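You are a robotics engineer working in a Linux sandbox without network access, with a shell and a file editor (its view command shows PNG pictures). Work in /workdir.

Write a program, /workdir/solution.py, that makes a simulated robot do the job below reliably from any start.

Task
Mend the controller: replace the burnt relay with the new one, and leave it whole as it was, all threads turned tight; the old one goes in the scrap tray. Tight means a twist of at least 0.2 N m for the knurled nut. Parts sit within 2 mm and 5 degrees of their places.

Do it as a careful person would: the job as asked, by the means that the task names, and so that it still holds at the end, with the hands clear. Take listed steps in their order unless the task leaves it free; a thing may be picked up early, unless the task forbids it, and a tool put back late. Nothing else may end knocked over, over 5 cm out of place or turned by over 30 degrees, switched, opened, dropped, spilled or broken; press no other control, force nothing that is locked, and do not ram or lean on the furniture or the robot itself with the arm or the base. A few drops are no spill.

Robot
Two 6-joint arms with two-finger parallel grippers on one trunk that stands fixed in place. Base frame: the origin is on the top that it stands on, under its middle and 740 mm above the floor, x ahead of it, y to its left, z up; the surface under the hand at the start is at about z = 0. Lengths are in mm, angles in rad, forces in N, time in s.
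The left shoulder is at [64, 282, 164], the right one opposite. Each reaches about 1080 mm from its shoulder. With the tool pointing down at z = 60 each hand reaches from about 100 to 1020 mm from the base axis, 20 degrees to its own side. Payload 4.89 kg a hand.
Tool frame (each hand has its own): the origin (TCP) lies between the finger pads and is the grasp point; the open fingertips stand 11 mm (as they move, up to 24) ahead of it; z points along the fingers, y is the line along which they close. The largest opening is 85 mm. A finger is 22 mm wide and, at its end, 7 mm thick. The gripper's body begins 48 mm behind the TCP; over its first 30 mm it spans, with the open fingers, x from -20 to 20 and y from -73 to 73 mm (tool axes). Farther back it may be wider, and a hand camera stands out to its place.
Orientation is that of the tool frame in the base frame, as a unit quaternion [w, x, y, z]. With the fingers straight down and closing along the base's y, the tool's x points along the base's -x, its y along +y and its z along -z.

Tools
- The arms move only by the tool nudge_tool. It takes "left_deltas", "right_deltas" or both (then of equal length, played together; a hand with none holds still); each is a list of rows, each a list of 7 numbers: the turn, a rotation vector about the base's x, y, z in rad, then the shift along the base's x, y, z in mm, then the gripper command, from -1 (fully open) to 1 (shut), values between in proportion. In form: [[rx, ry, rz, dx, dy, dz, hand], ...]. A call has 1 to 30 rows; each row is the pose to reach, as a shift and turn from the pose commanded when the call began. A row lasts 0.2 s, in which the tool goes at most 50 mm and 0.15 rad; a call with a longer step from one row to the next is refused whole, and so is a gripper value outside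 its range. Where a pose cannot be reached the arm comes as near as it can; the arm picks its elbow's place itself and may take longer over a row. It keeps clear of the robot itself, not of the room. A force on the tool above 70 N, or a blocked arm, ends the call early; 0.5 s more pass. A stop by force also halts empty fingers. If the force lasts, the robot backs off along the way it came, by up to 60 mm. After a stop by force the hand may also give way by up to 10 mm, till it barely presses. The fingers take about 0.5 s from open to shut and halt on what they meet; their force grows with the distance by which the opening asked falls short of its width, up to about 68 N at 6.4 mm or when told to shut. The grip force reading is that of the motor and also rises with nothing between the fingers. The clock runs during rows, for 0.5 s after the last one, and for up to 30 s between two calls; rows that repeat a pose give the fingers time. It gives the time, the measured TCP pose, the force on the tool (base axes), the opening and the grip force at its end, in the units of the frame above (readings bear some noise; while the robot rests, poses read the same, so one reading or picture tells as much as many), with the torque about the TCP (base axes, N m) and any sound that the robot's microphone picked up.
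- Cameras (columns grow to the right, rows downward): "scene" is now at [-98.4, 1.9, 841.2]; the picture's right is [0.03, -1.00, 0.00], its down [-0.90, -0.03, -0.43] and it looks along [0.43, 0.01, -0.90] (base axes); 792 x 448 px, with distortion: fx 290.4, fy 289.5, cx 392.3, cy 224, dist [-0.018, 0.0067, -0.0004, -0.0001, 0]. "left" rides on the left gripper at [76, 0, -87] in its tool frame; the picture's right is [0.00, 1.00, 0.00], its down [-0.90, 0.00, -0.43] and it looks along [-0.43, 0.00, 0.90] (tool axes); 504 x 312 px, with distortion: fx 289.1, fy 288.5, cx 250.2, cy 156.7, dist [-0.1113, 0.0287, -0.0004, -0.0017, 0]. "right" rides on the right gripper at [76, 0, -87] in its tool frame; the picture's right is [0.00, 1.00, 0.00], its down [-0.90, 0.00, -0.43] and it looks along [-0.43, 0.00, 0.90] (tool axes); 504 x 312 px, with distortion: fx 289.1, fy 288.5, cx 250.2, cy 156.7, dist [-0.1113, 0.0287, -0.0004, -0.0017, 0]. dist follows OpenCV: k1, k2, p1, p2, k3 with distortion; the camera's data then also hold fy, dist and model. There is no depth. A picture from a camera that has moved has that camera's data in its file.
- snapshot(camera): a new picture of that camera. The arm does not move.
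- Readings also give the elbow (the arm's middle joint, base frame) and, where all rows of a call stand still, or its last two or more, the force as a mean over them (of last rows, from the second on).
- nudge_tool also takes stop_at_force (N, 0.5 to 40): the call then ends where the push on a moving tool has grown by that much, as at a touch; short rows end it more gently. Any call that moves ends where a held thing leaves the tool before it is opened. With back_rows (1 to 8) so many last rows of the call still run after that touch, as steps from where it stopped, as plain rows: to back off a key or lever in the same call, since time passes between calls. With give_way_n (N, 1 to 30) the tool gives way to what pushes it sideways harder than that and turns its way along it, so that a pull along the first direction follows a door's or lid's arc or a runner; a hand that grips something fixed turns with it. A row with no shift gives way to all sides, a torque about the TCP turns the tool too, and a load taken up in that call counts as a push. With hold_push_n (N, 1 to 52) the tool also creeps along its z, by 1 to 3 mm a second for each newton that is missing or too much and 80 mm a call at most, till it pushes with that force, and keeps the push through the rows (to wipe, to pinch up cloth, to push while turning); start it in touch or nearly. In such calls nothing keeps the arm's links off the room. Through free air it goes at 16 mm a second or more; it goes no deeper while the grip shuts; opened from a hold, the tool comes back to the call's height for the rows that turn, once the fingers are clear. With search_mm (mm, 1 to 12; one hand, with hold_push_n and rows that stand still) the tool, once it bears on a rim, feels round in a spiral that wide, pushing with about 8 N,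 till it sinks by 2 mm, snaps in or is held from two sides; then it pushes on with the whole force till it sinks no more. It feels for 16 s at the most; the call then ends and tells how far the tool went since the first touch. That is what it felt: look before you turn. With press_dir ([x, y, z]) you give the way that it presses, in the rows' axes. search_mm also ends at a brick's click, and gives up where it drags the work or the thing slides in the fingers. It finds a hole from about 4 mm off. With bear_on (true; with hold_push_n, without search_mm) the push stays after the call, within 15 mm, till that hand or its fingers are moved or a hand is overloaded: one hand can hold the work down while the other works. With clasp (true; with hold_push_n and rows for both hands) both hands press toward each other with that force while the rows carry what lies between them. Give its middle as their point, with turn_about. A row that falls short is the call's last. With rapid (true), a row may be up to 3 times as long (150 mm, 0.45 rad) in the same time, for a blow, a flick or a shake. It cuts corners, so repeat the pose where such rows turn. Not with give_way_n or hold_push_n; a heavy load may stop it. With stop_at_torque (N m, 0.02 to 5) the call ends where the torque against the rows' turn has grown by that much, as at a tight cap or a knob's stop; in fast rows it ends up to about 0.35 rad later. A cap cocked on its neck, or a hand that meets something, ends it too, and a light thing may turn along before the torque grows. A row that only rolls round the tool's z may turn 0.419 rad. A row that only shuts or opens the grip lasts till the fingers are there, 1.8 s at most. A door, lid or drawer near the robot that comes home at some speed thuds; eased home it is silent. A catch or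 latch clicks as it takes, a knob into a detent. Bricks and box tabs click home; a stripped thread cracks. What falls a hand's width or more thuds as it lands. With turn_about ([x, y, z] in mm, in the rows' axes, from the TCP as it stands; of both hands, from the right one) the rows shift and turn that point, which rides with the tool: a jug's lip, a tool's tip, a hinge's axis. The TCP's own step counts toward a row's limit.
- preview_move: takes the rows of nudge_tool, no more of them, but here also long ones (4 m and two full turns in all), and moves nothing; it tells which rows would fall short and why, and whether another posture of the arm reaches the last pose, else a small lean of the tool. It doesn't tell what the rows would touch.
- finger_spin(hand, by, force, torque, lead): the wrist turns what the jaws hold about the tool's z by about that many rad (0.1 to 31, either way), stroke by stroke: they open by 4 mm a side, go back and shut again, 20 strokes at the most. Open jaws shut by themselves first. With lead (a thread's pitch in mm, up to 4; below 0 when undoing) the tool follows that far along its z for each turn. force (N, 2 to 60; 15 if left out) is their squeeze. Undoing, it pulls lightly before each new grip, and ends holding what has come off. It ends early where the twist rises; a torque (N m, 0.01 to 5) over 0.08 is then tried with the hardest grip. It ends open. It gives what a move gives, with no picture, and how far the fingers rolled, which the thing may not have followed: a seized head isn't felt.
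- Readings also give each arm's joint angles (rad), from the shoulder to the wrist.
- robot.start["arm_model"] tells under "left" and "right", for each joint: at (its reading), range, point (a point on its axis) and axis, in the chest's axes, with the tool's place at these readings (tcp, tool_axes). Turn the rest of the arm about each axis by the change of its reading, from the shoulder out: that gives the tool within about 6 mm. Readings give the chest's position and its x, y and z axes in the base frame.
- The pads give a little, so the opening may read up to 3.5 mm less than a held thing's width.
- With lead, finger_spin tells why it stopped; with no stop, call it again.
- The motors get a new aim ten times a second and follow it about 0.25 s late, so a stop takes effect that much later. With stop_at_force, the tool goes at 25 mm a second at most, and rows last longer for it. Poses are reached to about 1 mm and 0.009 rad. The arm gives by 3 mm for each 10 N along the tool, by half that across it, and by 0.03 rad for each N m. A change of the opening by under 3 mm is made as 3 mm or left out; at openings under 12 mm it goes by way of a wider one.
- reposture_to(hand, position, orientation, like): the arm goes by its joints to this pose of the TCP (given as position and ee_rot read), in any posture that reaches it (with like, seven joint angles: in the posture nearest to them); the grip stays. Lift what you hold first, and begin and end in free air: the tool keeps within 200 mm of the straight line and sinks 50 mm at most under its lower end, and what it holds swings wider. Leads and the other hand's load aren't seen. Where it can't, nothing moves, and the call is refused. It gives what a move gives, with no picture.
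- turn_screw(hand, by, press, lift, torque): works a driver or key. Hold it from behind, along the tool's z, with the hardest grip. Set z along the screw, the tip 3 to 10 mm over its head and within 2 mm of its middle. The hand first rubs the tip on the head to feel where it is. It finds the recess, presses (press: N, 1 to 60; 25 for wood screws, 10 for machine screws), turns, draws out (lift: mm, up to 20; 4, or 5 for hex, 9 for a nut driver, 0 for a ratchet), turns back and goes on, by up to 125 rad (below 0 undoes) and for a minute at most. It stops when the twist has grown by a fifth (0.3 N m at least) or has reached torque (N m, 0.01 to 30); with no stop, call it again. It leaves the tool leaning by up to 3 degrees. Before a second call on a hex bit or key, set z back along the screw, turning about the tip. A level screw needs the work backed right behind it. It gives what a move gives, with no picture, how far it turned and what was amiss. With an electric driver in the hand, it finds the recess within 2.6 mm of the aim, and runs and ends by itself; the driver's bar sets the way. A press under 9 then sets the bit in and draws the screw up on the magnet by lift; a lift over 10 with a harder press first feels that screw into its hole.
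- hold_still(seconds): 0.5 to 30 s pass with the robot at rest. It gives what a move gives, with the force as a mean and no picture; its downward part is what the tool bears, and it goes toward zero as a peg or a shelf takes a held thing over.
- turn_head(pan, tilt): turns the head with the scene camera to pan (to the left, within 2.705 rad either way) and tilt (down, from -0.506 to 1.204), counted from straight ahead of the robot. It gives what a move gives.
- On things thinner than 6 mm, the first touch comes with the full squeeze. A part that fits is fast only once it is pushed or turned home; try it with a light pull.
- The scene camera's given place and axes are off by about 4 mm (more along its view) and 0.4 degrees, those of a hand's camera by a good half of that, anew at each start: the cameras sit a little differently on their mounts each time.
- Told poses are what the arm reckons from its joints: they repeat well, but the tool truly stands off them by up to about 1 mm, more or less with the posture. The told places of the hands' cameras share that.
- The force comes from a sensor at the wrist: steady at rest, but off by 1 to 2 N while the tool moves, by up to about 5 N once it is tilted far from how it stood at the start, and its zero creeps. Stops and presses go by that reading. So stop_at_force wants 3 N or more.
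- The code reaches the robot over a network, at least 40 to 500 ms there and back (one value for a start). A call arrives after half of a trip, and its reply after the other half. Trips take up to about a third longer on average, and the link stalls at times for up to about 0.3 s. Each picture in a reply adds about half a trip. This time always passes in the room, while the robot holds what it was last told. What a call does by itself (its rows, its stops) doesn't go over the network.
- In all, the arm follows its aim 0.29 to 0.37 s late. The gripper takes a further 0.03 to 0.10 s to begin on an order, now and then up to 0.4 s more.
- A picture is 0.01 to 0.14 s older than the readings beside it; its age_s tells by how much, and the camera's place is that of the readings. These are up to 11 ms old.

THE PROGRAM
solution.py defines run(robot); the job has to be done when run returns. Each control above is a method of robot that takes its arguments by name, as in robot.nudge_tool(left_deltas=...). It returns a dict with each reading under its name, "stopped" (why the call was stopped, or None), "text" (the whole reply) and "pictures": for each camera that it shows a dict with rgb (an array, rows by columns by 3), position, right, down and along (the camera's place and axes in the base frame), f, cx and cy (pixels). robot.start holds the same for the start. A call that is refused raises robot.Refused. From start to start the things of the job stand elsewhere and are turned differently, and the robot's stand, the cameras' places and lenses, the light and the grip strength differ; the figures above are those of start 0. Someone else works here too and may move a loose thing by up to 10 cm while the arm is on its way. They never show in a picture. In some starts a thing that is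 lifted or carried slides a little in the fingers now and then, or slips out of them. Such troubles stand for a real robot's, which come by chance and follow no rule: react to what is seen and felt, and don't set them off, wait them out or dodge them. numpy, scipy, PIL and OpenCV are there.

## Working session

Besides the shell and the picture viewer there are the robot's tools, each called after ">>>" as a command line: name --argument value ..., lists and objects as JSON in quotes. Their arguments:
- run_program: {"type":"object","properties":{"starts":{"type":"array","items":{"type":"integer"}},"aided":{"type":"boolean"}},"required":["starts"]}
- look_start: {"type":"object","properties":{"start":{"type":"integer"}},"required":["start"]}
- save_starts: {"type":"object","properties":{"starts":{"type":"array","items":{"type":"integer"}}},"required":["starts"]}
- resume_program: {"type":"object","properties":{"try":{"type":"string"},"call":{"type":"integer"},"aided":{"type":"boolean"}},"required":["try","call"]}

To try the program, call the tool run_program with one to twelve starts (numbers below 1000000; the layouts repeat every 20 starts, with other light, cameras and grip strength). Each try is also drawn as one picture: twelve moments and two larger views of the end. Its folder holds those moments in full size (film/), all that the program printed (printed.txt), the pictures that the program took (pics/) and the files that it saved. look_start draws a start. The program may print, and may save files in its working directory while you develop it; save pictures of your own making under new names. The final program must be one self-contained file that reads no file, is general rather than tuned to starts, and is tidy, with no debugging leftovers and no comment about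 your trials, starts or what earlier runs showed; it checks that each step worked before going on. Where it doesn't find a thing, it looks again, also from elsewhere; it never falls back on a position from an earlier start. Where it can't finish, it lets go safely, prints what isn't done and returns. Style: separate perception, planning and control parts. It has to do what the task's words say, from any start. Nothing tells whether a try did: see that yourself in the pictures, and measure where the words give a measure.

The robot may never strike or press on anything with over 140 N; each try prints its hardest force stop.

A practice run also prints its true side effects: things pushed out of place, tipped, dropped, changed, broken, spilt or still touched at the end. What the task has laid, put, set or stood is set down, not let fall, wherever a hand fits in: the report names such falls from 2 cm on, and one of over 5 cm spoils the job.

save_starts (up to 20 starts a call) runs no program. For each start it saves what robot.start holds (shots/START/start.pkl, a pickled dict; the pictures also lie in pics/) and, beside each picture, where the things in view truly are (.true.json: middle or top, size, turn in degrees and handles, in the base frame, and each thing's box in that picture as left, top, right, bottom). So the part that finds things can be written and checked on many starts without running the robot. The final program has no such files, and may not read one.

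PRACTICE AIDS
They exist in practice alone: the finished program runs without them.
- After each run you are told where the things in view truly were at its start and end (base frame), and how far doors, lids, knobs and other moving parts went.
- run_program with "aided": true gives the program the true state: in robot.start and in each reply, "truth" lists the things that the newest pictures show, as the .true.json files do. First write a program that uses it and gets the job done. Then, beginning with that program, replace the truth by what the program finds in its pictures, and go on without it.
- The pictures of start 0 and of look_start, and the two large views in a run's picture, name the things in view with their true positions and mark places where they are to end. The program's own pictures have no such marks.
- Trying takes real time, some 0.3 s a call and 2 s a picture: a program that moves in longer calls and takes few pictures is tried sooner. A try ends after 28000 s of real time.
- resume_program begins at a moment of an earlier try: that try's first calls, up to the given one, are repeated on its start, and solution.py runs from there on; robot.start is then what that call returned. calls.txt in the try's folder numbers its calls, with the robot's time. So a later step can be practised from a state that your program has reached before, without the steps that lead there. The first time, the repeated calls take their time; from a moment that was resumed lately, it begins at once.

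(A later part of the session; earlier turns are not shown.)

View /workdir/dev/out.png

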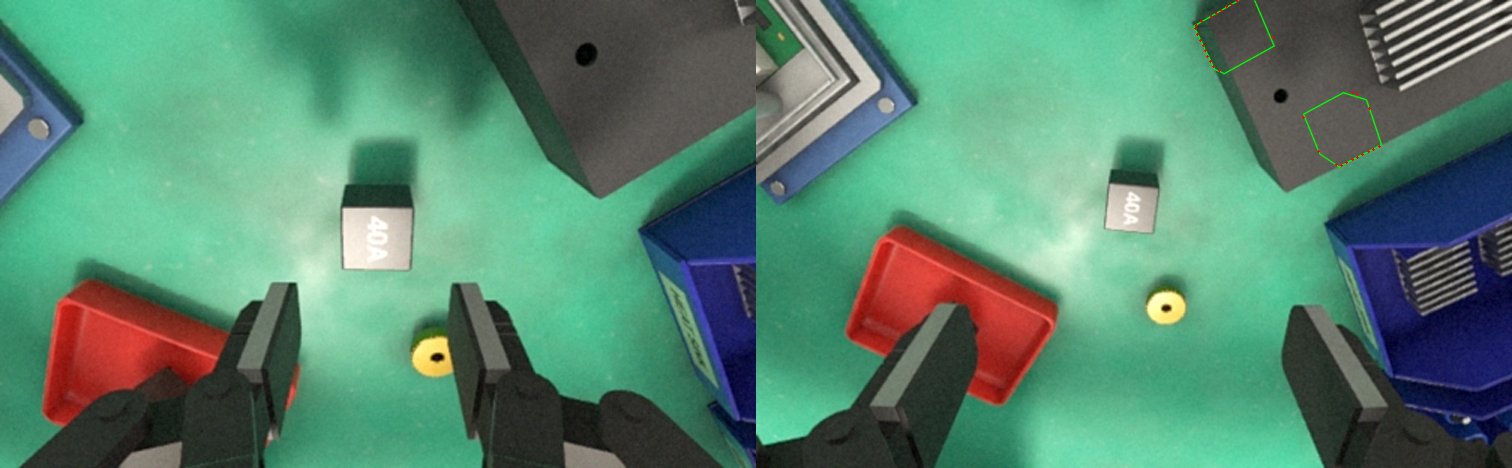

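>>> run_program --starts '[20,15,42,43,44,45,46,47,48,50,52,54]' --aided true

```text
start 20: the program ran to its end; ended at 1152 s after 555 calls; force stops 0; side effects: none; picture: runs/032_start20/film.png
truly, at the start (base frame, mm): finned lid middle [270.0, 60.0, 56.0], turned -90.0 degrees; new relay middle [154.0, 68.0, 14.0], turned -125.0 degrees; knurled nut middle [270.0, 132.0, 78.0], turned -90.0 degrees; knurled nut middle [270.0, -12.0, 78.0], turned -90.0 degrees; scrap tray top [254.0, -179.0, 4.0], turned -62.0 degrees; leaflet middle [525.0, 173.0, 133.0], turned -89.0 degrees; parts bin middle [590.0, -305.0, 35.0], turned -91.0 degrees; heat sink middle [619.0, -305.0, 14.0], turned -92.0 degrees; heat sink middle [560.0, -306.0, 14.0], turned -91.0 degrees; capacitor middle [588.0, -429.0, 23.0], turned -87.0 degrees; capacitor middle [545.0, -428.0, 23.0], turned -88.0 degrees; parts bin middle [590.0, -450.0, 35.0], turned -88.0 degrees; capacitor middle [590.0, -474.0, 23.0], turned -88.0 degrees; capacitor middle [547.0, -474.0, 23.0], turned -90.0 degrees
truly, at the end (base frame, mm): finned lid middle [270.0, 60.0, 55.0], turned -90.0 degrees; knurled nut middle [270.0, 132.0, 78.0], turned 143.0 degrees; knurled nut middle [270.0, -12.0, 78.0], turned -155.0 degrees; burnt relay middle [255.0, -178.0, 21.0], turned -90.0 degrees; scrap tray top [254.0, -179.0, 4.0], turned -62.0 degrees; capacitor middle [547.0, -474.0, 23.0], turned -90.0 degrees; capacitor middle [545.0, -428.0, 23.0], turned -88.0 degrees; capacitor middle [590.0, -474.0, 23.0], turned -88.0 degrees; parts bin middle [590.0, -450.0, 35.0], turned -88.0 degrees; capacitor middle [588.0, -429.0, 23.0], turned -87.0 degrees; heat sink middle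 [560.0, -306.0, 14.0], turned -91.0 degrees; parts bin middle [590.0, -305.0, 35.0], turned -91.0 degrees; heat sink middle [619.0, -305.0, 14.0], turned -92.0 degrees; leaflet middle [525.0, 173.0, 133.0], turned -89.0 degrees
The relay is replaced and the controller is closed and tight.

start 15: the program ran to its end; ended at 785 s after 432 calls; force stops 0; side effects: none; picture: runs/032_start15/film.png
truly, at the start (base frame, mm): finned lid middle [270.0, 110.0, 56.0], turned -90.0 degrees; new relay middle [164.0, 70.0, 14.0], turned -18.0 degrees; knurled nut middle [270.0, 182.0, 78.0], turned -90.0 degrees; knurled nut middle [270.0, 38.0, 78.0], turned -90.0 degrees; scrap tray top [361.0, -173.0, 4.0], turned -123.0 degrees; leaflet middle [567.0, 112.0, 133.0], turned -93.0 degrees; parts bin middle [590.0, -255.0, 35.0], turned -91.0 degrees; heat sink middle [560.0, -256.0, 14.0], turned -91.0 degrees; heat sink middle [619.0, -255.0, 14.0], turned -92.0 degrees; scrap tray middle [361.0, -173.0, 11.0], turned -123.0 degrees; capacitor middle [545.0, -378.0, 23.0], turned -88.0 degrees; capacitor middle [588.0, -378.0, 23.0], turned -87.0 degrees; parts bin middle [590.0, -400.0, 35.0], turned -88.0 degrees; capacitor middle [547.0, -424.0, 23.0], turned -90.0 degrees
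truly, at the end (base frame, mm): finned lid middle [270.0, 110.0, 55.0], turned -90.0 degrees; knurled nut middle [270.0, 182.0, 78.0], turned 138.0 degrees; knurled nut middle [270.0, 38.0, 78.0], turned 168.0 degrees; burnt relay middle [362.0, -172.0, 21.0], turned -89.0 degrees; scrap tray top [361.0, -173.0, 4.0], turned -123.0 degrees; capacitor middle [547.0, -424.0, 23.0], turned -90.0 degrees; capacitor middle [545.0, -378.0, 23.0], turned -88.0 degrees; capacitor middle [590.0, -423.0, 23.0], turned -88.0 degrees; parts bin middle [590.0, -400.0, 35.0], turned -88.0 degrees; capacitor middle [588.0, -378.0, 23.0], turned -87.0 degrees; heat sink middle [560.0, -256.0, 14.0], turned -91.0 degrees
solution.py:765: RuntimeWarning: invalid value encountered in arccos
  bend = np.arccos(min((self.forearm ** 2 + span ** 2 - self.upper_arm ** 2) / (2 * self.forearm * span), 1))
solution.py:843: RuntimeWarning: invalid value encountered in cast
  index = np.round((np.asarray(points)[..., :2] - self.CORNER) / self.CELL).astype(int)
The relay is replaced and the controller is closed and tight.

start 42: the program ran to its end; ended at 903 s after 434 calls; force stops 0; side effects: none; picture: runs/032_start42/film.png
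truly, at the start (base frame, mm): finned lid middle [320.0, 60.0, 56.0], turned -90.0 degrees; new relay middle [226.0, 230.0, 14.0], turned -178.0 degrees; knurled nut middle [320.0, 132.0, 78.0], turned -90.0 degrees; knurled nut middle [320.0, -12.0, 78.0], turned -90.0 degrees; scrap tray top [438.0, 114.0, 4.0], turned 98.0 degrees; leaflet middle [616.0, 19.0, 133.0], turned -92.0 degrees; heat sink middle [610.0, -306.0, 14.0], turned -91.0 degrees; parts bin middle [640.0, -305.0, 35.0], turned -91.0 degrees; heat sink middle [669.0, -305.0, 14.0], turned -92.0 degrees; capacitor middle [595.0, -428.0, 23.0], turned -88.0 degrees; capacitor middle [638.0, -428.0, 23.0], turned -87.0 degrees; parts bin middle [640.0, -450.0, 35.0], turned -88.0 degrees
truly, at the end (base frame, mm): finned lid middle [320.0, 60.0, 55.0], turned -90.0 degrees; knurled nut middle [320.0, 132.0, 78.0], turned -9.0 degrees; knurled nut middle [320.0, -12.0, 78.0], turned -40.0 degrees; burnt relay middle [439.0, 115.0, 21.0], turned -90.0 degrees; scrap tray top [438.0, 114.0, 4.0], turned 98.0 degrees; capacitor middle [597.0, -474.0, 23.0], turned -90.0 degrees; capacitor middle [595.0, -428.0, 23.0], turned -88.0 degrees; capacitor middle [640.0, -473.0, 23.0], turned -88.0 degrees; capacitor middle [638.0, -428.0, 23.0], turned -87.0 degrees; parts bin middle [640.0, -450.0, 35.0], turned -88.0 degrees; heat sink middle [610.0, -306.0, 14.0], turned -91.0 degrees; parts bin middle [640.0, -305.0, 35.0], turned -91.0 degrees
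The relay is replaced and the controller is closed and tight.

start 43: the program ran to its end; ended at 789 s after 453 calls; force stops 0; side effects: none; picture: runs/032_start43/film.png
truly, at the start (base frame, mm): finned lid middle [320.0, 110.0, 56.0], turned -90.0 degrees; new relay middle [428.0, 80.0, 14.0], turned -179.0 degrees; knurled nut middle [320.0, 182.0, 78.0], turned -90.0 degrees; knurled nut middle [320.0, 38.0, 78.0], turned -90.0 degrees; scrap tray top [392.0, -162.0, 4.0], turned -115.0 degrees; leaflet middle [596.0, 182.0, 133.0], turned -85.0 degrees; heat sink middle [610.0, -256.0, 14.0], turned -91.0 degrees; parts bin middle [640.0, -255.0, 35.0], turned -91.0 degrees; scrap tray middle [392.0, -162.0, 11.0], turned -115.0 degrees; heat sink middle [669.0, -255.0, 14.0], turned -92.0 degrees; capacitor middle [595.0, -378.0, 23.0], turned -88.0 degrees; capacitor middle [638.0, -378.0, 23.0], turned -87.0 degrees; controller base middle [320.0, 110.0, 44.0], turned -90.0 degrees; parts bin middle [640.0, -400.0, 35.0], turned -88.0 degrees; capacitor middle [597.0, -424.0, 23.0], turned -90.0 degrees; capacitor middle [640.0, -423.0, 23.0], turned -88.0 degrees
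truly, at the end (base frame, mm): finned lid middle [319.0, 110.0, 55.0], turned -90.0 degrees; knurled nut middle [320.0, 182.0, 78.0], turned -108.0 degrees; knurled nut middle [320.0, 38.0, 78.0], turned -34.0 degrees; burnt relay middle [392.0, -159.0, 21.0], turned -90.0 degrees; scrap tray top [392.0, -162.0, 4.0], turned -115.0 degrees; capacitor middle [597.0, -424.0, 23.0], turned -90.0 degrees; capacitor middle [595.0, -378.0, 23.0], turned -88.0 degrees; capacitor middle [640.0, -423.0, 23.0], turned -88.0 degrees; parts bin middle [640.0, -400.0, 35.0], turned -88.0 degrees; capacitor middle [638.0, -378.0, 23.0], turned -87.0 degrees
The relay is replaced and the controller is closed and tight.

start 44: the program ran to its end; ended at 918 s after 472 calls; force stops 0; side effects: none; picture: runs/032_start44/film.png
truly, at the start (base frame, mm): finned lid middle [320.0, 110.0, 56.0], turned -90.0 degrees; new relay middle [471.0, 261.0, 14.0], turned 28.0 degrees; knurled nut middle [320.0, 182.0, 78.0], turned -90.0 degrees; knurled nut middle [320.0, 38.0, 78.0], turned -90.0 degrees; scrap tray top [333.0, -191.0, 4.0], turned -71.0 degrees; leaflet middle [640.0, 214.0, 133.0], turned -88.0 degrees; heat sink middle [610.0, -256.0, 14.0], turned -91.0 degrees; parts bin middle [640.0, -255.0, 35.0], turned -91.0 degrees; heat sink middle [669.0, -255.0, 14.0], turned -92.0 degrees; capacitor middle [595.0, -378.0, 23.0], turned -88.0 degrees; scrap tray middle [333.0, -191.0, 11.0], turned -71.0 degrees; capacitor middle [638.0, -378.0, 23.0], turned -87.0 degrees; parts bin middle [640.0, -400.0, 35.0], turned -88.0 degrees; capacitor middle [597.0, -424.0, 23.0], turned -90.0 degrees; capacitor middle [640.0, -423.0, 23.0],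 turned -88.0 degrees; controller base middle [320.0, 110.0, 44.0], turned -90.0 degrees
truly, at the end (base frame, mm): finned lid middle [320.0, 110.0, 55.0], turned -90.0 degrees; knurled nut middle [320.0, 182.0, 78.0], turned -112.0 degrees; knurled nut middle [320.0, 38.0, 78.0], turned -25.0 degrees; burnt relay middle [334.0, -191.0, 21.0], turned -90.0 degrees; scrap tray top [333.0, -191.0, 4.0], turned -71.0 degrees; capacitor middle [597.0, -424.0, 23.0], turned -90.0 degrees; capacitor middle [595.0, -378.0, 23.0], turned -88.0 degrees; capacitor middle [640.0, -423.0, 23.0], turned -88.0 degrees; parts bin middle [640.0, -400.0, 35.0], turned -88.0 degrees; capacitor middle [638.0, -378.0, 23.0], turned -87.0 degrees
The relay is replaced and the controller is closed and tight.

start 45: the program ran to its end; ended at 954 s after 545 calls; force stops 0; side effects: none; picture: runs/032_start45/film.png
truly, at the start (base frame, mm): finned lid middle [220.0, 60.0, 56.0], turned -90.0 degrees; new relay middle [186.0, 279.0, 14.0], turned -155.0 degrees; knurled nut middle [220.0, 132.0, 78.0], turned -90.0 degrees; knurled nut middle [220.0, -12.0, 78.0], turned -90.0 degrees; scrap tray top [237.0, -203.0, 4.0], turned -80.0 degrees; parts bin middle [540.0, -305.0, 35.0], turned -91.0 degrees; leaflet middle [484.0, 145.0, 133.0], turned -92.0 degrees; heat sink middle [569.0, -305.0, 14.0], turned -92.0 degrees; heat sink middle [510.0, -306.0, 14.0], turned -91.0 degrees; capacitor middle [538.0, -429.0, 23.0], turned -87.0 degrees; capacitor middle [495.0, -428.0, 23.0], turned -88.0 degrees; parts bin middle [540.0, -450.0, 35.0], turned -88.0 degrees; capacitor middle [540.0, -474.0, 23.0], turned -88.0 degrees; scrap tray middle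 [237.0, -203.0, 11.0], turned -80.0 degrees; capacitor middle [497.0, -474.0, 23.0], turned -90.0 degrees
truly, at the end (base frame, mm): finned lid middle [220.0, 60.0, 55.0], turned -90.0 degrees; knurled nut middle [220.0, 132.0, 78.0], turned 99.0 degrees; knurled nut middle [220.0, -12.0, 78.0], turned -16.0 degrees; burnt relay middle [240.0, -204.0, 21.0], turned -90.0 degrees; scrap tray top [237.0, -203.0, 4.0], turned -80.0 degrees; capacitor middle [497.0, -474.0, 23.0], turned -90.0 degrees; capacitor middle [495.0, -428.0, 23.0], turned -88.0 degrees; capacitor middle [540.0, -474.0, 23.0], turned -88.0 degrees; parts bin middle [540.0, -450.0, 35.0], turned -88.0 degrees; capacitor middle [538.0, -429.0, 23.0], turned -87.0 degrees; heat sink middle [510.0, -306.0, 14.0], turned -91.0 degrees; parts bin middle [540.0, -305.0, 35.0], turned -91.0 degrees; heat sink middle [569.0, -305.0, 14.0], turned -92.0 degrees
The relay is replaced and the controller is closed and tight.

start 46: the program ran to its end; ended at 862 s after 486 calls; force stops 0; side effects: none; picture: runs/032_start46/film.png
truly, at the start (base frame, mm): finned lid middle [270.0, 110.0, 56.0], turned -90.0 degrees; knurled nut middle [270.0, 182.0, 78.0], turned -90.0 degrees; knurled nut middle [270.0, 38.0, 78.0], turned -90.0 degrees; scrap tray top [339.0, -86.0, 4.0], turned -78.0 degrees; leaflet middle [554.0, 60.0, 133.0], turned -86.0 degrees; parts bin middle [590.0, -255.0, 35.0], turned -91.0 degrees; heat sink middle [560.0, -256.0, 14.0], turned -91.0 degrees; heat sink middle [619.0, -255.0, 14.0], turned -92.0 degrees; scrap tray middle [339.0, -86.0, 11.0], turned -78.0 degrees; capacitor middle [545.0, -378.0, 23.0], turned -88.0 degrees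; capacitor middle [588.0, -378.0, 23.0], turned -87.0 degrees; parts bin middle [590.0, -400.0, 35.0], turned -88.0 degrees; capacitor middle [547.0, -424.0, 23.0], turned -90.0 degrees; capacitor middle [590.0, -423.0, 23.0], turned -88.0 degrees
truly, at the end (base frame, mm): finned lid middle [269.0, 109.0, 55.0], turned -90.0 degrees; knurled nut middle [270.0, 182.0, 78.0], turned -151.0 degrees; knurled nut middle [270.0, 38.0, 78.0], turned -161.0 degrees; burnt relay middle [339.0, -86.0, 21.0], turned -88.0 degrees; scrap tray top [339.0, -86.0, 4.0], turned -78.0 degrees; capacitor middle [547.0, -424.0, 23.0], turned -90.0 degrees; capacitor middle [545.0, -378.0, 23.0], turned -88.0 degrees; capacitor middle [590.0, -423.0, 23.0], turned -88.0 degrees; parts bin middle [590.0, -400.0, 35.0], turned -88.0 degrees; capacitor middle [588.0, -378.0, 23.0], turned -87.0 degrees; heat sink middle [560.0, -256.0, 14.0], turned -91.0 degrees
The relay is replaced and the controller is closed and tight.

start 47: the program ran to its end; ended at 524 s after 535 calls; force stops 0; side effects: none; picture: runs/032_start47/film.png
truly, at the start (base frame, mm): finned lid middle [320.0, 110.0, 56.0], turned -90.0 degrees; new relay middle [427.0, 173.0, 14.0], turned -88.0 degrees; knurled nut middle [320.0, 182.0, 78.0], turned -90.0 degrees; knurled nut middle [320.0, 38.0, 78.0], turned -90.0 degrees; scrap tray top [374.0, -128.0, 4.0], turned -101.0 degrees; parts bin middle [640.0, -255.0, 35.0], turned -91.0 degrees; heat sink middle [610.0, -256.0, 14.0], turned -91.0 degrees; leaflet middle [613.0, 149.0, 133.0], turned -84.0 degrees; heat sink middle [669.0, -255.0, 14.0], turned -92.0 degrees; scrap tray middle [374.0, -128.0, 11.0],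 turned -101.0 degrees; capacitor middle [595.0, -378.0, 23.0], turned -88.0 degrees; capacitor middle [638.0, -379.0, 23.0], turned -87.0 degrees; parts bin middle [640.0, -400.0, 35.0], turned -88.0 degrees; controller base middle [320.0, 110.0, 44.0], turned -90.0 degrees; capacitor middle [597.0, -424.0, 23.0], turned -90.0 degrees; capacitor middle [640.0, -424.0, 23.0], turned -88.0 degrees
truly, at the end (base frame, mm): finned lid middle [320.0, 110.0, 56.0], turned -90.0 degrees; new relay middle [450.0, 40.0, 17.0], turned -87.0 degrees; knurled nut middle [190.0, 120.0, 7.0], turned 98.0 degrees; knurled nut middle [189.0, -38.0, 13.0], turned -43.0 degrees; scrap tray top [376.0, -129.0, 4.0], turned -102.0 degrees; scrap tray middle [376.0, -129.0, 11.0], turned -102.0 degrees; controller base middle [320.0, 110.0, 44.0], turned -90.0 degrees; capacitor middle [597.0, -424.0, 23.0], turned -90.0 degrees; capacitor middle [595.0, -378.0, 23.0], turned -88.0 degrees; capacitor middle [640.0, -424.0, 23.0], turned -88.0 degrees; parts bin middle [640.0, -400.0, 35.0], turned -88.0 degrees; capacitor middle [638.0, -379.0, 23.0], turned -87.0 degrees
Giving up: a pose was out of reach. Not done: take off a nut; take off

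start 48: the program ran to its end; ended at 795 s after 413 calls; force stops 0; side effects: none; picture: runs/032_start48/film.png
truly, at the start (base frame, mm): finned lid middle [270.0, 60.0, 56.0], turned -90.0 degrees; new relay middle [373.0, 333.0, 14.0], turned -141.0 degrees; knurled nut middle [270.0, 132.0, 78.0], turned -90.0 degrees; knurled nut middle [270.0, -12.0, 78.0], turned -90.0 degrees; scrap tray top [250.0, -171.0, 4.0], turned -99.0 degrees; leaflet middle [546.0, -6.0, 133.0], turned -92.0 degrees; heat sink middle [560.0, -306.0, 14.0], turned -91.0 degrees; parts bin middle [590.0, -305.0, 35.0], turned -91.0 degrees; heat sink middle [619.0, -305.0, 14.0], turned -92.0 degrees; capacitor middle [545.0, -428.0, 23.0], turned -88.0 degrees; capacitor middle [588.0, -429.0, 23.0], turned -87.0 degrees; parts bin middle [590.0, -450.0, 35.0], turned -88.0 degrees; capacitor middle [547.0, -474.0, 23.0], turned -90.0 degrees; capacitor middle [590.0, -474.0, 23.0], turned -88.0 degrees; scrap tray middle [250.0, -171.0, 11.0], turned -99.0 degrees
truly, at the end (base frame, mm): finned lid middle [270.0, 60.0, 55.0], turned -90.0 degrees; knurled nut middle [270.0, 132.0, 78.0], turned 133.0 degrees; knurled nut middle [270.0, -12.0, 78.0], turned -132.0 degrees; burnt relay middle [250.0, -168.0, 21.0], turned -90.0 degrees; scrap tray top [250.0, -171.0, 4.0], turned -99.0 degrees; capacitor middle [547.0, -474.0, 23.0], turned -90.0 degrees; capacitor middle [545.0, -428.0, 23.0], turned -88.0 degrees; capacitor middle [590.0, -474.0, 23.0], turned -88.0 degrees; capacitor middle [588.0, -429.0, 23.0], turned -87.0 degrees; parts bin middle [590.0, -450.0, 35.0], turned -88.0 degrees; heat sink middle [560.0, -306.0, 14.0], turned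 -91.0 degrees; parts bin middle [590.0, -305.0, 35.0], turned -91.0 degrees; heat sink middle [619.0, -305.0, 14.0], turned -92.0 degrees
The relay is replaced and the controller is closed and tight.

start 50: the program ran to its end; ended at 748 s after 392 calls; force stops 0; side effects: none; picture: runs/032_start50/film.png
truly, at the start (base frame, mm): finned lid middle [270.0, 60.0, 56.0], turned -90.0 degrees; new relay middle [378.0, 42.0, 14.0], turned -159.0 degrees; knurled nut middle [270.0, 132.0, 78.0], turned -90.0 degrees; knurled nut middle [270.0, -12.0, 78.0], turned -90.0 degrees; scrap tray top [348.0, -167.0, 4.0], turned -107.0 degrees; leaflet middle [554.0, 131.0, 133.0], turned -95.0 degrees; parts bin middle [590.0, -305.0, 35.0], turned -91.0 degrees; heat sink middle [560.0, -306.0, 14.0], turned -91.0 degrees; heat sink middle [619.0, -305.0, 14.0], turned -92.0 degrees; scrap tray middle [348.0, -167.0, 11.0], turned -107.0 degrees; capacitor middle [545.0, -428.0, 23.0], turned -88.0 degrees; capacitor middle [588.0, -428.0, 23.0], turned -87.0 degrees; sampling instruction sleeve middle [841.0, -50.0, 652.0], turned to 0.0 degrees (shut -50.0, open 14.0); controller base middle [270.0, 60.0, 44.0], turned -90.0 degrees; parts bin middle [590.0, -450.0, 35.0], turned -88.0 degrees
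truly, at the end (base frame, mm): finned lid middle [270.0, 60.0, 55.0], turned -90.0 degrees; knurled nut middle [270.0, 132.0, 78.0], turned -35.0 degrees; knurled nut middle [270.0, -12.0, 78.0], turned -153.0 degrees; burnt relay middle [349.0, -166.0, 21.0], turned -90.0 degrees; scrap tray top [348.0, -167.0, 4.0], turned -107.0 degrees; capacitor middle [547.0, -474.0, 23.0], turned -90.0 degrees; capacitor middle [545.0, -428.0, 23.0], turned -88.0 degrees; capacitor middle [590.0, -473.0, 23.0], turned -88.0 degrees; capacitor middle [588.0, -428.0, 23.0], turned -87.0 degrees; parts bin middle [590.0, -450.0, 35.0], turned -88.0 degrees; heat sink middle [560.0, -306.0, 14.0], turned -91.0 degrees; parts bin middle [590.0, -305.0, 35.0], turned -91.0 degrees; heat sink middle [619.0, -305.0, 14.0], turned -92.0 degrees
truly, parts that move: sampling instruction sleeve turns from -50 (shut) to 14 (open) degrees: 0 at the start, 0 to 0 on the way, 0 at the end
The relay is replaced and the controller is closed and tight.

start 52: the program ran to its end; ended at 1659 s after 978 calls; force stops 0; side effects: none; picture: runs/032_start52/film.png
truly, at the start (base frame, mm): finned lid middle [320.0, 60.0, 56.0], turned -90.0 degrees; new relay middle [347.0, 350.0, 14.0], turned -97.0 degrees; knurled nut middle [320.0, 132.0, 78.0], turned -90.0 degrees; knurled nut middle [320.0, -12.0, 78.0], turned -90.0 degrees; scrap tray top [313.0, -226.0, 4.0], turned -96.0 degrees; heat sink middle [610.0, -306.0, 14.0], turned -91.0 degrees; parts bin middle [640.0, -305.0, 35.0], turned -91.0 degrees; leaflet middle [631.0, 81.0, 133.0], turned -89.0 degrees; heat sink middle [669.0, -305.0, 14.0], turned -92.0 degrees; scrap tray middle [313.0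, -226.0, 11.0], turned -96.0 degrees; capacitor middle [595.0, -428.0, 23.0], turned -88.0 degrees; capacitor middle [638.0, -429.0, 23.0], turned -87.0 degrees; parts bin middle [640.0, -450.0, 35.0], turned -88.0 degrees; capacitor middle [597.0, -474.0, 23.0], turned -90.0 degrees; capacitor middle [640.0, -474.0, 23.0], turned -88.0 degrees; controller base middle [320.0, 60.0, 44.0], turned -90.0 degrees
truly, at the end (base frame, mm): finned lid middle [320.0, 59.0, 55.0], turned -90.0 degrees; knurled nut middle [320.0, 132.0, 78.0], turned 162.0 degrees; knurled nut middle [320.0, -12.0, 78.0], turned -176.0 degrees; burnt relay middle [310.0, -225.0, 21.0], turned -90.0 degrees; scrap tray top [313.0, -226.0, 4.0], turned -96.0 degrees; capacitor middle [597.0, -474.0, 23.0], turned -90.0 degrees; capacitor middle [595.0, -428.0, 23.0], turned -88.0 degrees; capacitor middle [640.0, -474.0, 23.0], turned -88.0 degrees; capacitor middle [638.0, -429.0, 23.0], turned -87.0 degrees; parts bin middle [640.0, -450.0, 35.0], turned -88.0 degrees; heat sink middle [610.0, -306.0, 14.0], turned -91.0 degrees; parts bin middle [640.0, -305.0, 35.0], turned -91.0 degrees
The relay is replaced and the controller is closed and tight.

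start 54: the program ran to its end; ended at 836 s after 429 calls; force stops 0; side effects: none; picture: runs/032_start54/film.png
truly, at the start (base frame, mm): finned lid middle [220.0, 110.0, 56.0], turned -90.0 degrees; new relay middle [93.0, 168.0, 14.0], turned 162.0 degrees; knurled nut middle [220.0, 182.0, 78.0], turned -90.0 degrees; knurled nut middle [220.0, 38.0, 78.0], turned -90.0 degrees; scrap tray top [347.0, -118.0, 4.0], turned -117.0 degrees; leaflet middle [503.0, 204.0, 133.0], turned -95.0 degrees; parts bin middle [540.0, -255.0, 35.0], turned -91.0 degrees; heat sink middle [569.0, -255.0, 14.0], turned -92.0 degrees; heat sink middle [510.0, -256.0, 14.0], turned -91.0 degrees; scrap tray middle [347.0, -118.0, 11.0], turned -117.0 degrees
truly, at the end (base frame, mm): finned lid middle [220.0, 109.0, 55.0], turned -90.0 degrees; knurled nut middle [220.0, 182.0, 78.0], turned -162.0 degrees; knurled nut middle [220.0, 38.0, 78.0], turned -161.0 degrees; burnt relay middle [347.0, -118.0, 21.0], turned -90.0 degrees; scrap tray top [347.0, -118.0, 4.0], turned -117.0 degrees; capacitor middle [497.0, -424.0, 23.0], turned -90.0 degrees; capacitor middle [540.0, -423.0, 23.0], turned -88.0 degrees; capacitor middle [495.0, -378.0, 23.0], turned -88.0 degrees; parts bin middle [540.0, -400.0, 35.0], turned -88.0 degrees; capacitor middle [538.0, -378.0, 23.0], turned -87.0 degrees; leaflet middle [503.0, 204.0, 133.0], turned -95.0 degrees; heat sink middle [510.0, -256.0, 14.0], turned -91.0 degrees; parts bin middle [540.0, -255.0, 35.0], turned -91.0 degrees; heat sink middle [569.0, -255.0, 14.0], turned -92.0 degrees
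The relay is replaced and the controller is closed and tight.
```

```bash
cd /workdir; dev/S 032; W=200 dev/L 032_start47 "out of reach" 12 6 1
```

```text
start15: 
start20: new relay slipped @travel<set_aside<stand_up 401,-110,57; left hand cannot get at new relay
start42: 
start43: bar does not go over studs
start44: nut slipped @travel<set_aside<take_off_nut 326,180,139; lid slipped @travel<put_back 199,118,165
start45: a move was stopped: stopped in row 7 (left hand): arm was 
start46: 
start47: nut slipped @travel<set_aside<take_off_nut 211,-62,124; nut slipped @travel<set_aside<recover 189,-68,45; a pose was out of reach x14
start48: 
start50: 
start52: old relay slipped @base_held_down<pull_burnt_relay<scrap_burnt_relay 320,78,132; old relay does not lie level; fingers met something on way to old relay x3; new relay slipped @travel<insert<plug_in_new_relay 362,310,144; bar slipped @travel<put_back 416,104,118; fingers met something on way to bar; nut slipped @travel<start_nut<screw_on 402,-17,118
start54: fingers did not get nut
 PREVIEW 9 [-0.8 0.3 0.8 43. 29.7 183.5 0.1] left hand would fall short: row 1, 2, 3, 4, 5, 6, 7, 8, 9 (row 1: the arm would meet the other arm; short by 63.0 mm and 0.0 rad; another posture of the ar
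 PREVIEW 10 [-0.8 0.3 0.8 112.8 35.8 183.5 0.1] left hand would fall short: row 1, 2, 3, 4, 5, 6, 7, 8, 9, 10 (row 1: the arm would meet the other arm; short by 63.0 mm and 0.0 rad; another posture of
 PREVIEW 21 [2.2 0.2 -3.9 54. 36. 183.5 0.1] left hand would fall short: row 1, 2, 3, 4, 5, 6, 7, 8 (row 1: the arm would meet the other arm; short by 63.0 mm and 0.0 rad; another posture of the arm r
 PREVIEW 11 [-0.8 0.3 0.8 182.5 41.9 183.5 0.1] left hand would fall short: row 1, 2, 3, 4, 5, 6, 7, 8, 9, 10, 11 (row 1: the arm would meet the other arm; short by 63.0 mm and 0.0 rad; another postur
 PREVIEW 9 [-0.8 0.3 0.8 47.4 -20.1 183.5 0.1] left hand would fall short: row 1, 2, 3, 4, 5, 6, 7, 8, 9 (row 1: the arm would meet the other arm; short by 63.0 mm and 0.0 rad; another posture of the 
 PREVIEW 10 [-0.8 0.3 0.8 36.9 99.4 183.5 0.1] left hand would fall short: row 1, 2, 3, 4, 5, 6, 7, 8, 9, 10 (row 1: the arm would meet the other arm; short by 63.0 mm and 0.0 rad; another posture of 
 PREVIEW 21 [2.2 0.2 -3.9 13.9 -21.3 183.5 0.1] left hand would fall short: row 1, 2, 3, 4, 5, 6, 7, 8, 9, 10, 11, 12, 13, 14, 15, 16, 17, 18, 19 (row 1: the arm would meet the other arm; short by 63.
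 PREVIEW 11 [-0.8 0.1 1.2 170.5 101.6 183.5 0.1] left hand would fall short: row 1, 2, 3, 4, 5, 6, 7, 8, 9, 10, 11 (row 1: the arm would meet the other arm; short by 63.0 mm and 0.0 rad; another postu
 PREVIEW 21 [2.2 0.2 -3.9 94.2 93.3 183.5 0.1] left hand would fall short: row 1, 2, 3, 4, 5, 6, 7 (row 1: the arm would meet the other arm; short by 63.0 mm and 0.0 rad; another posture of the arm re
 PREVIEW 10 [-0.8 0.3 0.8 106.7 105.5 183.5 0.1] left hand would fall short: row 1, 2, 3, 4, 5, 6, 7, 8, 9, 10 (row 1: the arm would meet the other arm; short by 63.0 mm and 0.0 rad; another posture o
 PREVIEW 21 [2.2 0.2 -3.9 -26.3 -78.7 183.5 0.1] left hand would fall short: row 1, 2, 3, 4, 5, 6, 7, 8, 9, 10, 11, 12, 13, 14, 15, 16, 17, 18, 19, 20, 21 (row 1: the arm would meet the other arm; sho
 PREVIEW 10 [-0.8 0.3 0.8 117.1 -14. 183.5 0.1] left hand would fall short: row 1, 2, 3, 4, 5, 6, 7, 8, 9, 10 (row 1: the arm would meet the other arm; short by 63.0 mm and 0.0 rad; another posture of
TROUBLE a pose was out of reach
C 454.0 travel<rest<make_room_for l [148.6 -84.5 137.2] e [0. 0. 0.] F [-1.6 -1.3 0.9] w 36.7 left hand out of reach, approached as far as the arm can: row 3 (row 3: the arm would meet the other arm; 
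TROUBLE a pose was out of reach
C 455.1 feel<back_off l [147.5 -85.6 138.5] e [0. 0. 0.] F [-1.5 -0.9 0.9] w 36.7 left hand out of reach, approached as far as the arm can: row 1 (row 1: the arm would meet the other arm; short by 3.0
PRINT Trying again: a pose was out of reach.
 PREVIEW 16 [0.7 0.9 -2.8 51.1 57.9 111.5 0.1] left hand would fall short: row 1, 2, 3, 4, 5, 6 (row 1: the arm would meet the other arm; short by 62.0 mm and 0.0 rad; another posture of the arm reach
 PREVIEW 17 [1.1 0.8 -3.1 55.5 53.1 111.5 0.1] left hand would fall short: row 1, 2, 3, 4, 5, 6 (row 1: the arm would meet the other arm; short by 62.0 mm and 0.0 rad; another posture of the arm reach
```

```bash
cd /workdir; grep -v PREVIEW runs/032_start47/log.txt | grep -n -v -E "look_around|^P v" | sed -n '/nut slipped/,/out of reach/p' | sed -E 's/ +/ /g; s/\[ /[/g; s/stopped in row . \(.* changed by as.*/TOUCH/; s/ F \[.*\] w/ w/' | cut -c1-135 | head -80; grep -m1 "meet the other" runs/032_start47/log.txt
```

```text
158:TROUBLE the nut slipped out of the fingers
159:C 300.3 travel<set_aside<take_off_nut l [210.9 -61.7 123.7] e [0. 0. 0.] w 17.7 heard: thud | stopped in row 10 (left hand): the he
160:C 303.2 feel<back_off l [210.5 -62.4 168.8] e [-0.5 -0.1 0.1] w 17.7 
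161:PRINT Trying again: the nut slipped out of the fingers.
165: T knurled nut [319.0, -80.0, 7.0] 117.0 180 [0.0, 14.0]
166: T scrap tray [376.0, -129.0, 4.0] -102.0
167: T scrap tray [376.0, -129.0, 11.0] -102.0 0 [0.0, 22.0]
174: find_anyhow nut [318.2 -80.2 7.4] r[149. 100.3 0.5] tilt 180
175:C 333.3 travel<pick<take l [312.1 -79.4 85.3] e [-0.1 -0. -0.8] w 35.7 
176:C 334.8 settle<grasp<pick l [312.3 -79.6 63.7] e [0.1 -0.2 -0.4] w 35.7 
177:C 337.3 feel<grasp<pick l [312.3 -79.7 26.1] e [0.1 -0.2 -0. ] w 35.7 
178:C 338.6 set_opening<close_on<grasp l [312.3 -79.7 26.1] e [0.1 -0.2 -0. ] w 25.8 
180: T knurled nut [319.0, -80.0, 7.0] 118.0 180 [0.0, 14.0]
181: find_gripped nut [-5.9 -0. 18.6] d[0. 0. 0.]
182:C 341.1 feel<lift<pick l [311.7 -79.5 52.3] e [-0.5 -0. -0.3] w 25.8 
183:C 346.7 travel<set_aside<recover l [192.3 -62.8 44.8] e [-0.4 -0.1 -0.2] w 25.8 
185: T knurled nut [190.0, -80.0, 36.0] 17.0 134 [18.0, 54.0]
186: find_carried nut d[-6.1 0. -0.9] dr[0. -4.2 0. ] at [189.1 -83.6 41. ]
187:C 348.2 set_down<set_aside<recover l [192.8 -59.1 44.8] e [-0.3 0.4 -0.2] w 25.8 
188:C 349.7 feel<lower_onto<set_down l [192.9 -59.3 30.6] e [-0.2 0.2 -0.4] w 25.8 
189:C 351.7 feel<lower_onto<set_down l [192.8 -59.5 25.3] e [0. 0. 0.] w 25.8 TOUCH
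190:C 353.0 set_opening<release<set_down l [192.7 -59.5 25.2] e [-0.1 0. -0.1] w 37.7 
191:C 355.0 settle<release<set_down l [198.7 -19.7 69.9] e [-0.2 0.4 -0.2] w 37.7 
194: T knurled nut [190.0, -85.0, 7.0] 28.0 180 [0.0, 14.0]
201: find_anyhow nut [189.3 -85.2 7.3] r[179.5 7.8 -1.6] tilt 179
202:C 379.1 travel<pick<take l [199.5 -35.8 68.7] e [0.4 0. 0. ] w 35.4 
203:C 380.7 settle<grasp<pick l [196.5 -51. 52.7] e [0.3 -0.2 -0.2] w 35.4 
204:C 383.2 feel<grasp<pick l [191.8 -76.2 25.5] e [0.7 0.5 -0. ] w 35.4 
205:C 384.5 set_opening<close_on<grasp l [191.9 -76.2 25.6] e [0.8 0.5 0.1] w 25.5 
207: T knurled nut [191.0, -85.0, 7.0] 29.0 180 [0.0, 14.0]
208: find_gripped nut [-5.9 -0. 19.7] d[0.1 -0. 0.1]
209:C 386.3 feel<lift<pick l [191.9 -76.2 37.3] e [0.8 0.5 -0.2] w 25.5 
210:TROUBLE the nut slipped out of the fingers
211:C 390.5 travel<set_aside<recover l [188.7 -67.6 44.7] e [0. 0. 0.] w 0.0 stopped in row 15 (left hand): the held thing left the too
212:C 393.2 feel<back_off l [186.1 -36.2 76.7] e [-0.5 -0.1 -0.1] w 0.0 
213:PRINT Trying again: the nut slipped out of the fingers.
216: T knurled nut [231.0, -107.0, 7.0] -19.0 180 [0.0, 14.0]
223: find_anyhow nut [230.8 -108. 7.4] r[163.8 -72.9 0.3] tilt 179
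224:C 418.7 travel<pick<take l [233.4 -57.4 68.5] e [-0.1 0.3 0.2] w 35.4 
225:C 420.2 settle<grasp<pick l [232.2 -72.8 52.6] e [-0.5 0.1 0.1] w 35.4 
226:C 422.7 feel<grasp<pick l [231.2 -99.7 25.4] e [-0.1 -0.4 0.2] w 35.4 
227:C 424.0 set_opening<close_on<grasp l [231.1 -99.7 25.4] e [-0.2 -0.4 0.2] w 25.2 
229: find_gripped nut [-6.4 -0. 18.8] d[0.1 -0. 0.1]
230:C 425.8 feel<lift<pick l [231. -99.6 37.2] e [-0.3 -0.3 0. ] w 25.2 
231:C 433.1 travel<set_aside<recover l [177.6 -53.9 44.4] e [-0.2 -0.7 0.8] w 25.2 
233: T knurled nut [190.0, -40.0, 36.0] -43.0 90 [20.0, 52.0]
234: find_carried nut d[-0.4 -0. -0.4] dr[0. 0. -0.] at [189.8 -40.8 36.5]
235:C 434.6 set_down<set_aside<recover l [177.7 -53.9 44.4] e [-0.1 -0.7 0.8] w 25.2 
236:C 436.2 feel<lower_onto<set_down l [177.7 -53. 30.4] e [-0.1 0.2 0. ] w 25.2 
237:C 438.2 feel<lower_onto<set_down l [177.7 -53.1 24.8] e [0. 0. 0.] w 25.2 TOUCH
238:C 439.5 set_opening<release<set_down l [177.7 -53. 24.7] e [0. 0.1 -0.1] w 36.7 
239:C 441.4 settle<release<set_down l [148.5 -84.8 66.7] e [0.2 -0.2 0.2] w 36.7 
240:TROUBLE a pose was out of reach
  PREVIEW 8 [   0.1   -0.8    0.5 -118.7  -82.6   12.1    1. ] left hand would fall short: row 5, 6, 7, 8 (row 5: the arm would meet the other arm; short by 24.0 mm and 0.227 rad; no clear posture reaches the last pose from here; it does with the tool turned by [
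```

View /workdir/runs/032_start47/film.png

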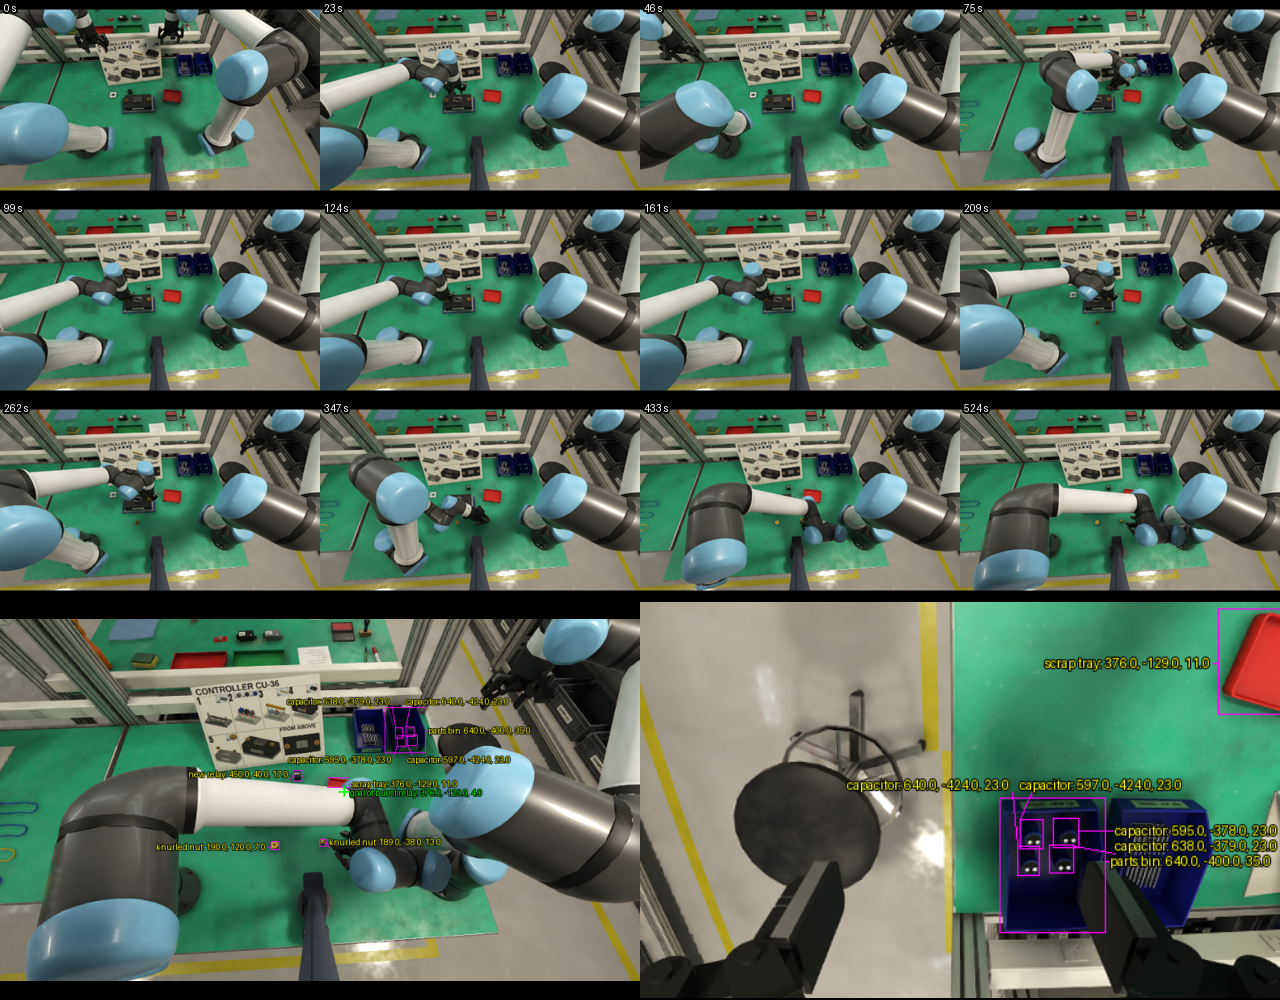

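```bash
cd /workdir; W=260 dev/L 032_start45 "TROUBLE" 7 3 1; echo; KEEP=1 W=130 dev/L 032_start54 "TROUBLE" 9 16 1; echo; KEEP=1 W=130 dev/L 032_start43 "travel<put_back" 9 22 1
```

```text
P v081 left screw_on
 fit refine [219.9 -12.2 78.] r[0. 0. -0.2] 0.95
STEP inspect 937.5 cpu 53
C 940.2 travel<look_over<scrap_burnt_relay l [229.3 -137.8 170.9] e [0. 0. 0.] F [-0.7 -0.8 -0.5] w 85.1 stops so far: 1 | stopped in row 7 (left hand): the arm was blocked (arm near the other arm); the commanded pose is now the measur
C 942.6 travel<look_over<scrap_burnt_relay l [222.5 -47.1 169.8] e [0. 0.6 -0.2] F [-0.1 -0.6 -0.3] w 85.1 stops so far: 1
TROUBLE a move was stopped: stopped in row 7 (left hand): the arm was blocked (arm near the other arm); the commanded pose is now the measured one
PRINT Trying again: a move was stopped: stopped in row 7 (left hand): the arm was blocked (arm near the other arm); the commanded pose is now the measured one.
C 945.1 travel<look_over<scrap_burnt_relay l [240.2 -188.3 170.1] e [-0.4 -0.1 0.1] F [0.1 -0.4 -0.2] w 85.1 stops so far: 1
P v082 left look_over<scrap_burnt_relay<inspect

P v049 left leave_seated<put_back
 fit leave_seated [220.5 109. 46.5] r[0. 0. 0.3] 0.94
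STEP screw_on 551.9 cpu 10
C 555.7 travel<pick<fetch l [350.2 220.3 86.3] e [0.2 0.3 0.6] F [-0.9 -0.1 0.9] w 40.0 
P v050 left pick<fetch<start_nut
 find nut [349.7 220.4 7.] r[0. 0. 179.9]
C 557.8 settle<grasp<pick l [349.4 220.4 47.9] e [-0.3 -0. 0.2] F [-0.7 -0.5 1.1] w 40.0 
C 559.6 feel<grasp<pick l [349.7 220.2 26.1] e [0. -0.2 0.4] F [-0.9 -0.5 0.8] w 40.0 
C 561.0 set_opening<close_on<grasp l [349.7 220.2 25.9] e [0. -0.2 0.2] F [-1.1 -0.1 0.6] w 0.0 
TROUBLE the fingers did not get the nut
C 563.8 feel<back_off l [349.3 220.2 71.] e [-0.4 -0.2 0.3] F [-0.5 0.1 0.2] w 0.0 
PRINT Trying again: the fingers did not get the nut.
C 569.4 travel<look_around<look_for l [358.6 232.7 190.6] e [0.3 -0. 0.6] F [-1. -0.5 1.6] w 84.8 
P v051 left look_around<look_for<found_at
 T knurled nut [318.0, 186.0, 7.0] -57.0 0 [0.0, 14.0]
C 572.2 travel<look_around<look_for l [348.8 235.5 190.7] e [0.4 0.1 0.7] F [0. -0.3 0.7] w 84.8 
P v052 left look_around<look_for<found_at
C 576.3 travel<look_around<look_for l [334.8 219.9 190.3] e [0.1 0.8 0.3] F [0.3 -0.2 0.9] w 84.8 
P v053 left look_around<look_for<found_at
C 580.3 travel<look_around<look_for l [351.3 205.7 190.1] e [0.3 0.2 0.1] F [-1.2 -0.3 0.3] w 84.8 
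P v054 left look_around<look_for<found_at
 find_anyhow nut None
 find nut None
 find nut None
 find nut None
 find nut None

C 454.6 travel<pick<fetch l [510. -159.5 85.7] e [0. 0.5 0.2] F [0.4 0. 0.9] w 32.8 
P v042 left pick<fetch<put_back
 find bar [509.9 -159.8 5.] r[0. 0. 0.8]
C 456.6 settle<grasp<pick l [509.6 -159.4 47.7] e [-0.3 0.4 0.2] F [-0.2 -0.2 0.4] w 32.8 
C 458.3 feel<grasp<pick l [509.8 -159.6 25.6] e [-0.1 0.2 0.1] F [0.4 -0.5 0.9] w 32.8 
C 459.4 set_opening<close_on<grasp l [509.8 -159.6 25.7] e [-0.1 0.2 0.2] F [0.4 0.3 2.3] w 18.0 
P v043 left note_load<close_on<grasp
 find_gripped bar [0.7 -0.1 20.7] d[0.5 -0.1 -0.]
C 460.8 feel<lift<pick l [509.7 -159.5 37.4] e [-0.2 0.3 -0.1] F [0.1 -0.2 -0.3] w 18.0 
C 466.3 travel<put_back l [319.6 111.4 115.6] e [-0. 0.4 -0.1] F [0.2 -0.7 -0.2] w 18.0 
P v044 left check_grip<thread_on_studs<put_back
 T hold-down bar [320.0, 111.0, 95.0] -89.0 0 [89.0, 100.0]
 find_carried bar d[-0.1 0.1 -0.2] dr[-0. -0. 0.] at [319.6 110.9 95.1]
C 467.7 settle<thread_on_studs<put_back l [319.6 111.4 115.6] e [-0.1 0.4 -0.1] F [0.2 -0.6 -0.1] w 18.0 
C 469.0 feel<thread_on_studs<put_back l [319.8 111.2 105.8] e [0.1 0.2 0.3] F [0.6 -0.6 0.1] w 18.0 
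C 471.1 feel<thread_on_studs<put_back l [320. 111.2 100.7] e [0.3 0.2 0.2] F [0.8 -0.4 0.8] w 18.0 
C 473.9 feel<thread_on_studs<put_back l [319.8 110.6 89.] e [0. 0. 0.] F [0.9 -1.2 2.5] w 18.0 stopped in row 11 (left hand): the 
C 476.0 settle<thread_on_studs<put_back l [319.6 111.6 111.3] e [-0.1 0.6 -0.2] F [0.6 0.1 -0.7] w 18.0 
P v045 left check_grip<thread_on_studs<put_back
 T hold-down bar [320.0, 111.0, 90.0] -89.0 2 [82.0, 98.0]
 find_carried bar d[0.1 -0.2 1.2] dr[0. -0. -0.] at [320. 110.6 89.6]
C 477.4 settle<thread_on_studs<put_back l [320.4 111.9 111.2] e [-0. 0.8 -0.3] F [0.4 0.1 -0.4] w 18.0 
C 478.3 feel<thread_on_studs<put_back l [320.3 111.7 106.6] e [-0.1 0.6 -0.1] F [0.6 0. -0.1] w 18.0 
C 479.8 feel<thread_on_studs<put_back l [320.5 111.5 106.2] e [0. 0. 0.] F [0. 0. 1.8] w 18.0 TOUCH
C 481.3 settle<thread_on_studs<put_back l [320.2 111.7 112.5] e [-0.2 0.6 -0.2] F [0.6 0. -0.5] w 18.0 
P v046 left check_grip<thread_on_studs<put_back
 T hold-down bar [320.0, 111.0, 91.0] -89.0 3 [82.0, 101.0]
 find_carried bar d[-0. -0.1 0.4] dr[0. -0. 0.] at [320.4 111.2 90.4]
C 482.7 settle<thread_on_studs<put_back l [320.2 112.5 112.5] e [0.3 0.6 -0.2] F [1.1 0.3 -0.1] w 18.0 
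C 484.0 feel<thread_on_studs<put_back l [320.5 112.1 107.8] e [0. 0. 0.] F [0. -0.2 1.1] w 18.0 TOUCH
C 485.1 feel<put_back l [319.3 111.3 116.8] e [-0.2 0.2 -0.3] F [-0.3 0.2 -0.4] w 18.0 
C 488.4 travel<set_aside<put_back l [428.7 20.9 49.1] e [-1. 0.2 0.] F [0.1 -0.1 0.2] w 18.0 
```

```bash
cd /workdir/dev; cat t12.py; grep -c look_around ../runs/032_start54/log.txt; python t12.py 032 54:0
```

```text
from v import *
C={(r,n):(ks,name) for r,n,ks,name,f,l in cases(sys.argv[1]+'*')}
ims=[]
for a in sys.argv[2:]:
    s,n,*z=a.split(':'); r=f'{sys.argv[1]}_start{s}'; V,q,w,t=case(r,*C[r,int(n)])
    print(a,q.name,t and (t['centre'],t['yaw'],t['tilt']))
    near=np.mean([place_of(v.tool) for v in V],0); f=explain(V,q,near,w); b=explain.best if f is None else f
    it=[(q.shell[:1],b,(255,0,255))]
    row=[crop(v,it,np.array(t['centre']) if t else place_of(b),float(z[0]),110/float(z[0])) if z else draw(v,it,0.7) for v in V]
    ims+=(row+[0*row[0]]*4)[:4]
out(ims,4)
16
54:0 nut ([318.0, 186.0, 7.0], -57.0, 0)
  rough [320.4 186.1  12.9] z [-7.3  6.5 -2.1] y [ 5.3  3.4 -7.8] 0.12 200
  best [319.1 185.1   6. ] z [ 0.1  0.2 10. ] y [ 2.  -9.8  0.2] 0.87
```

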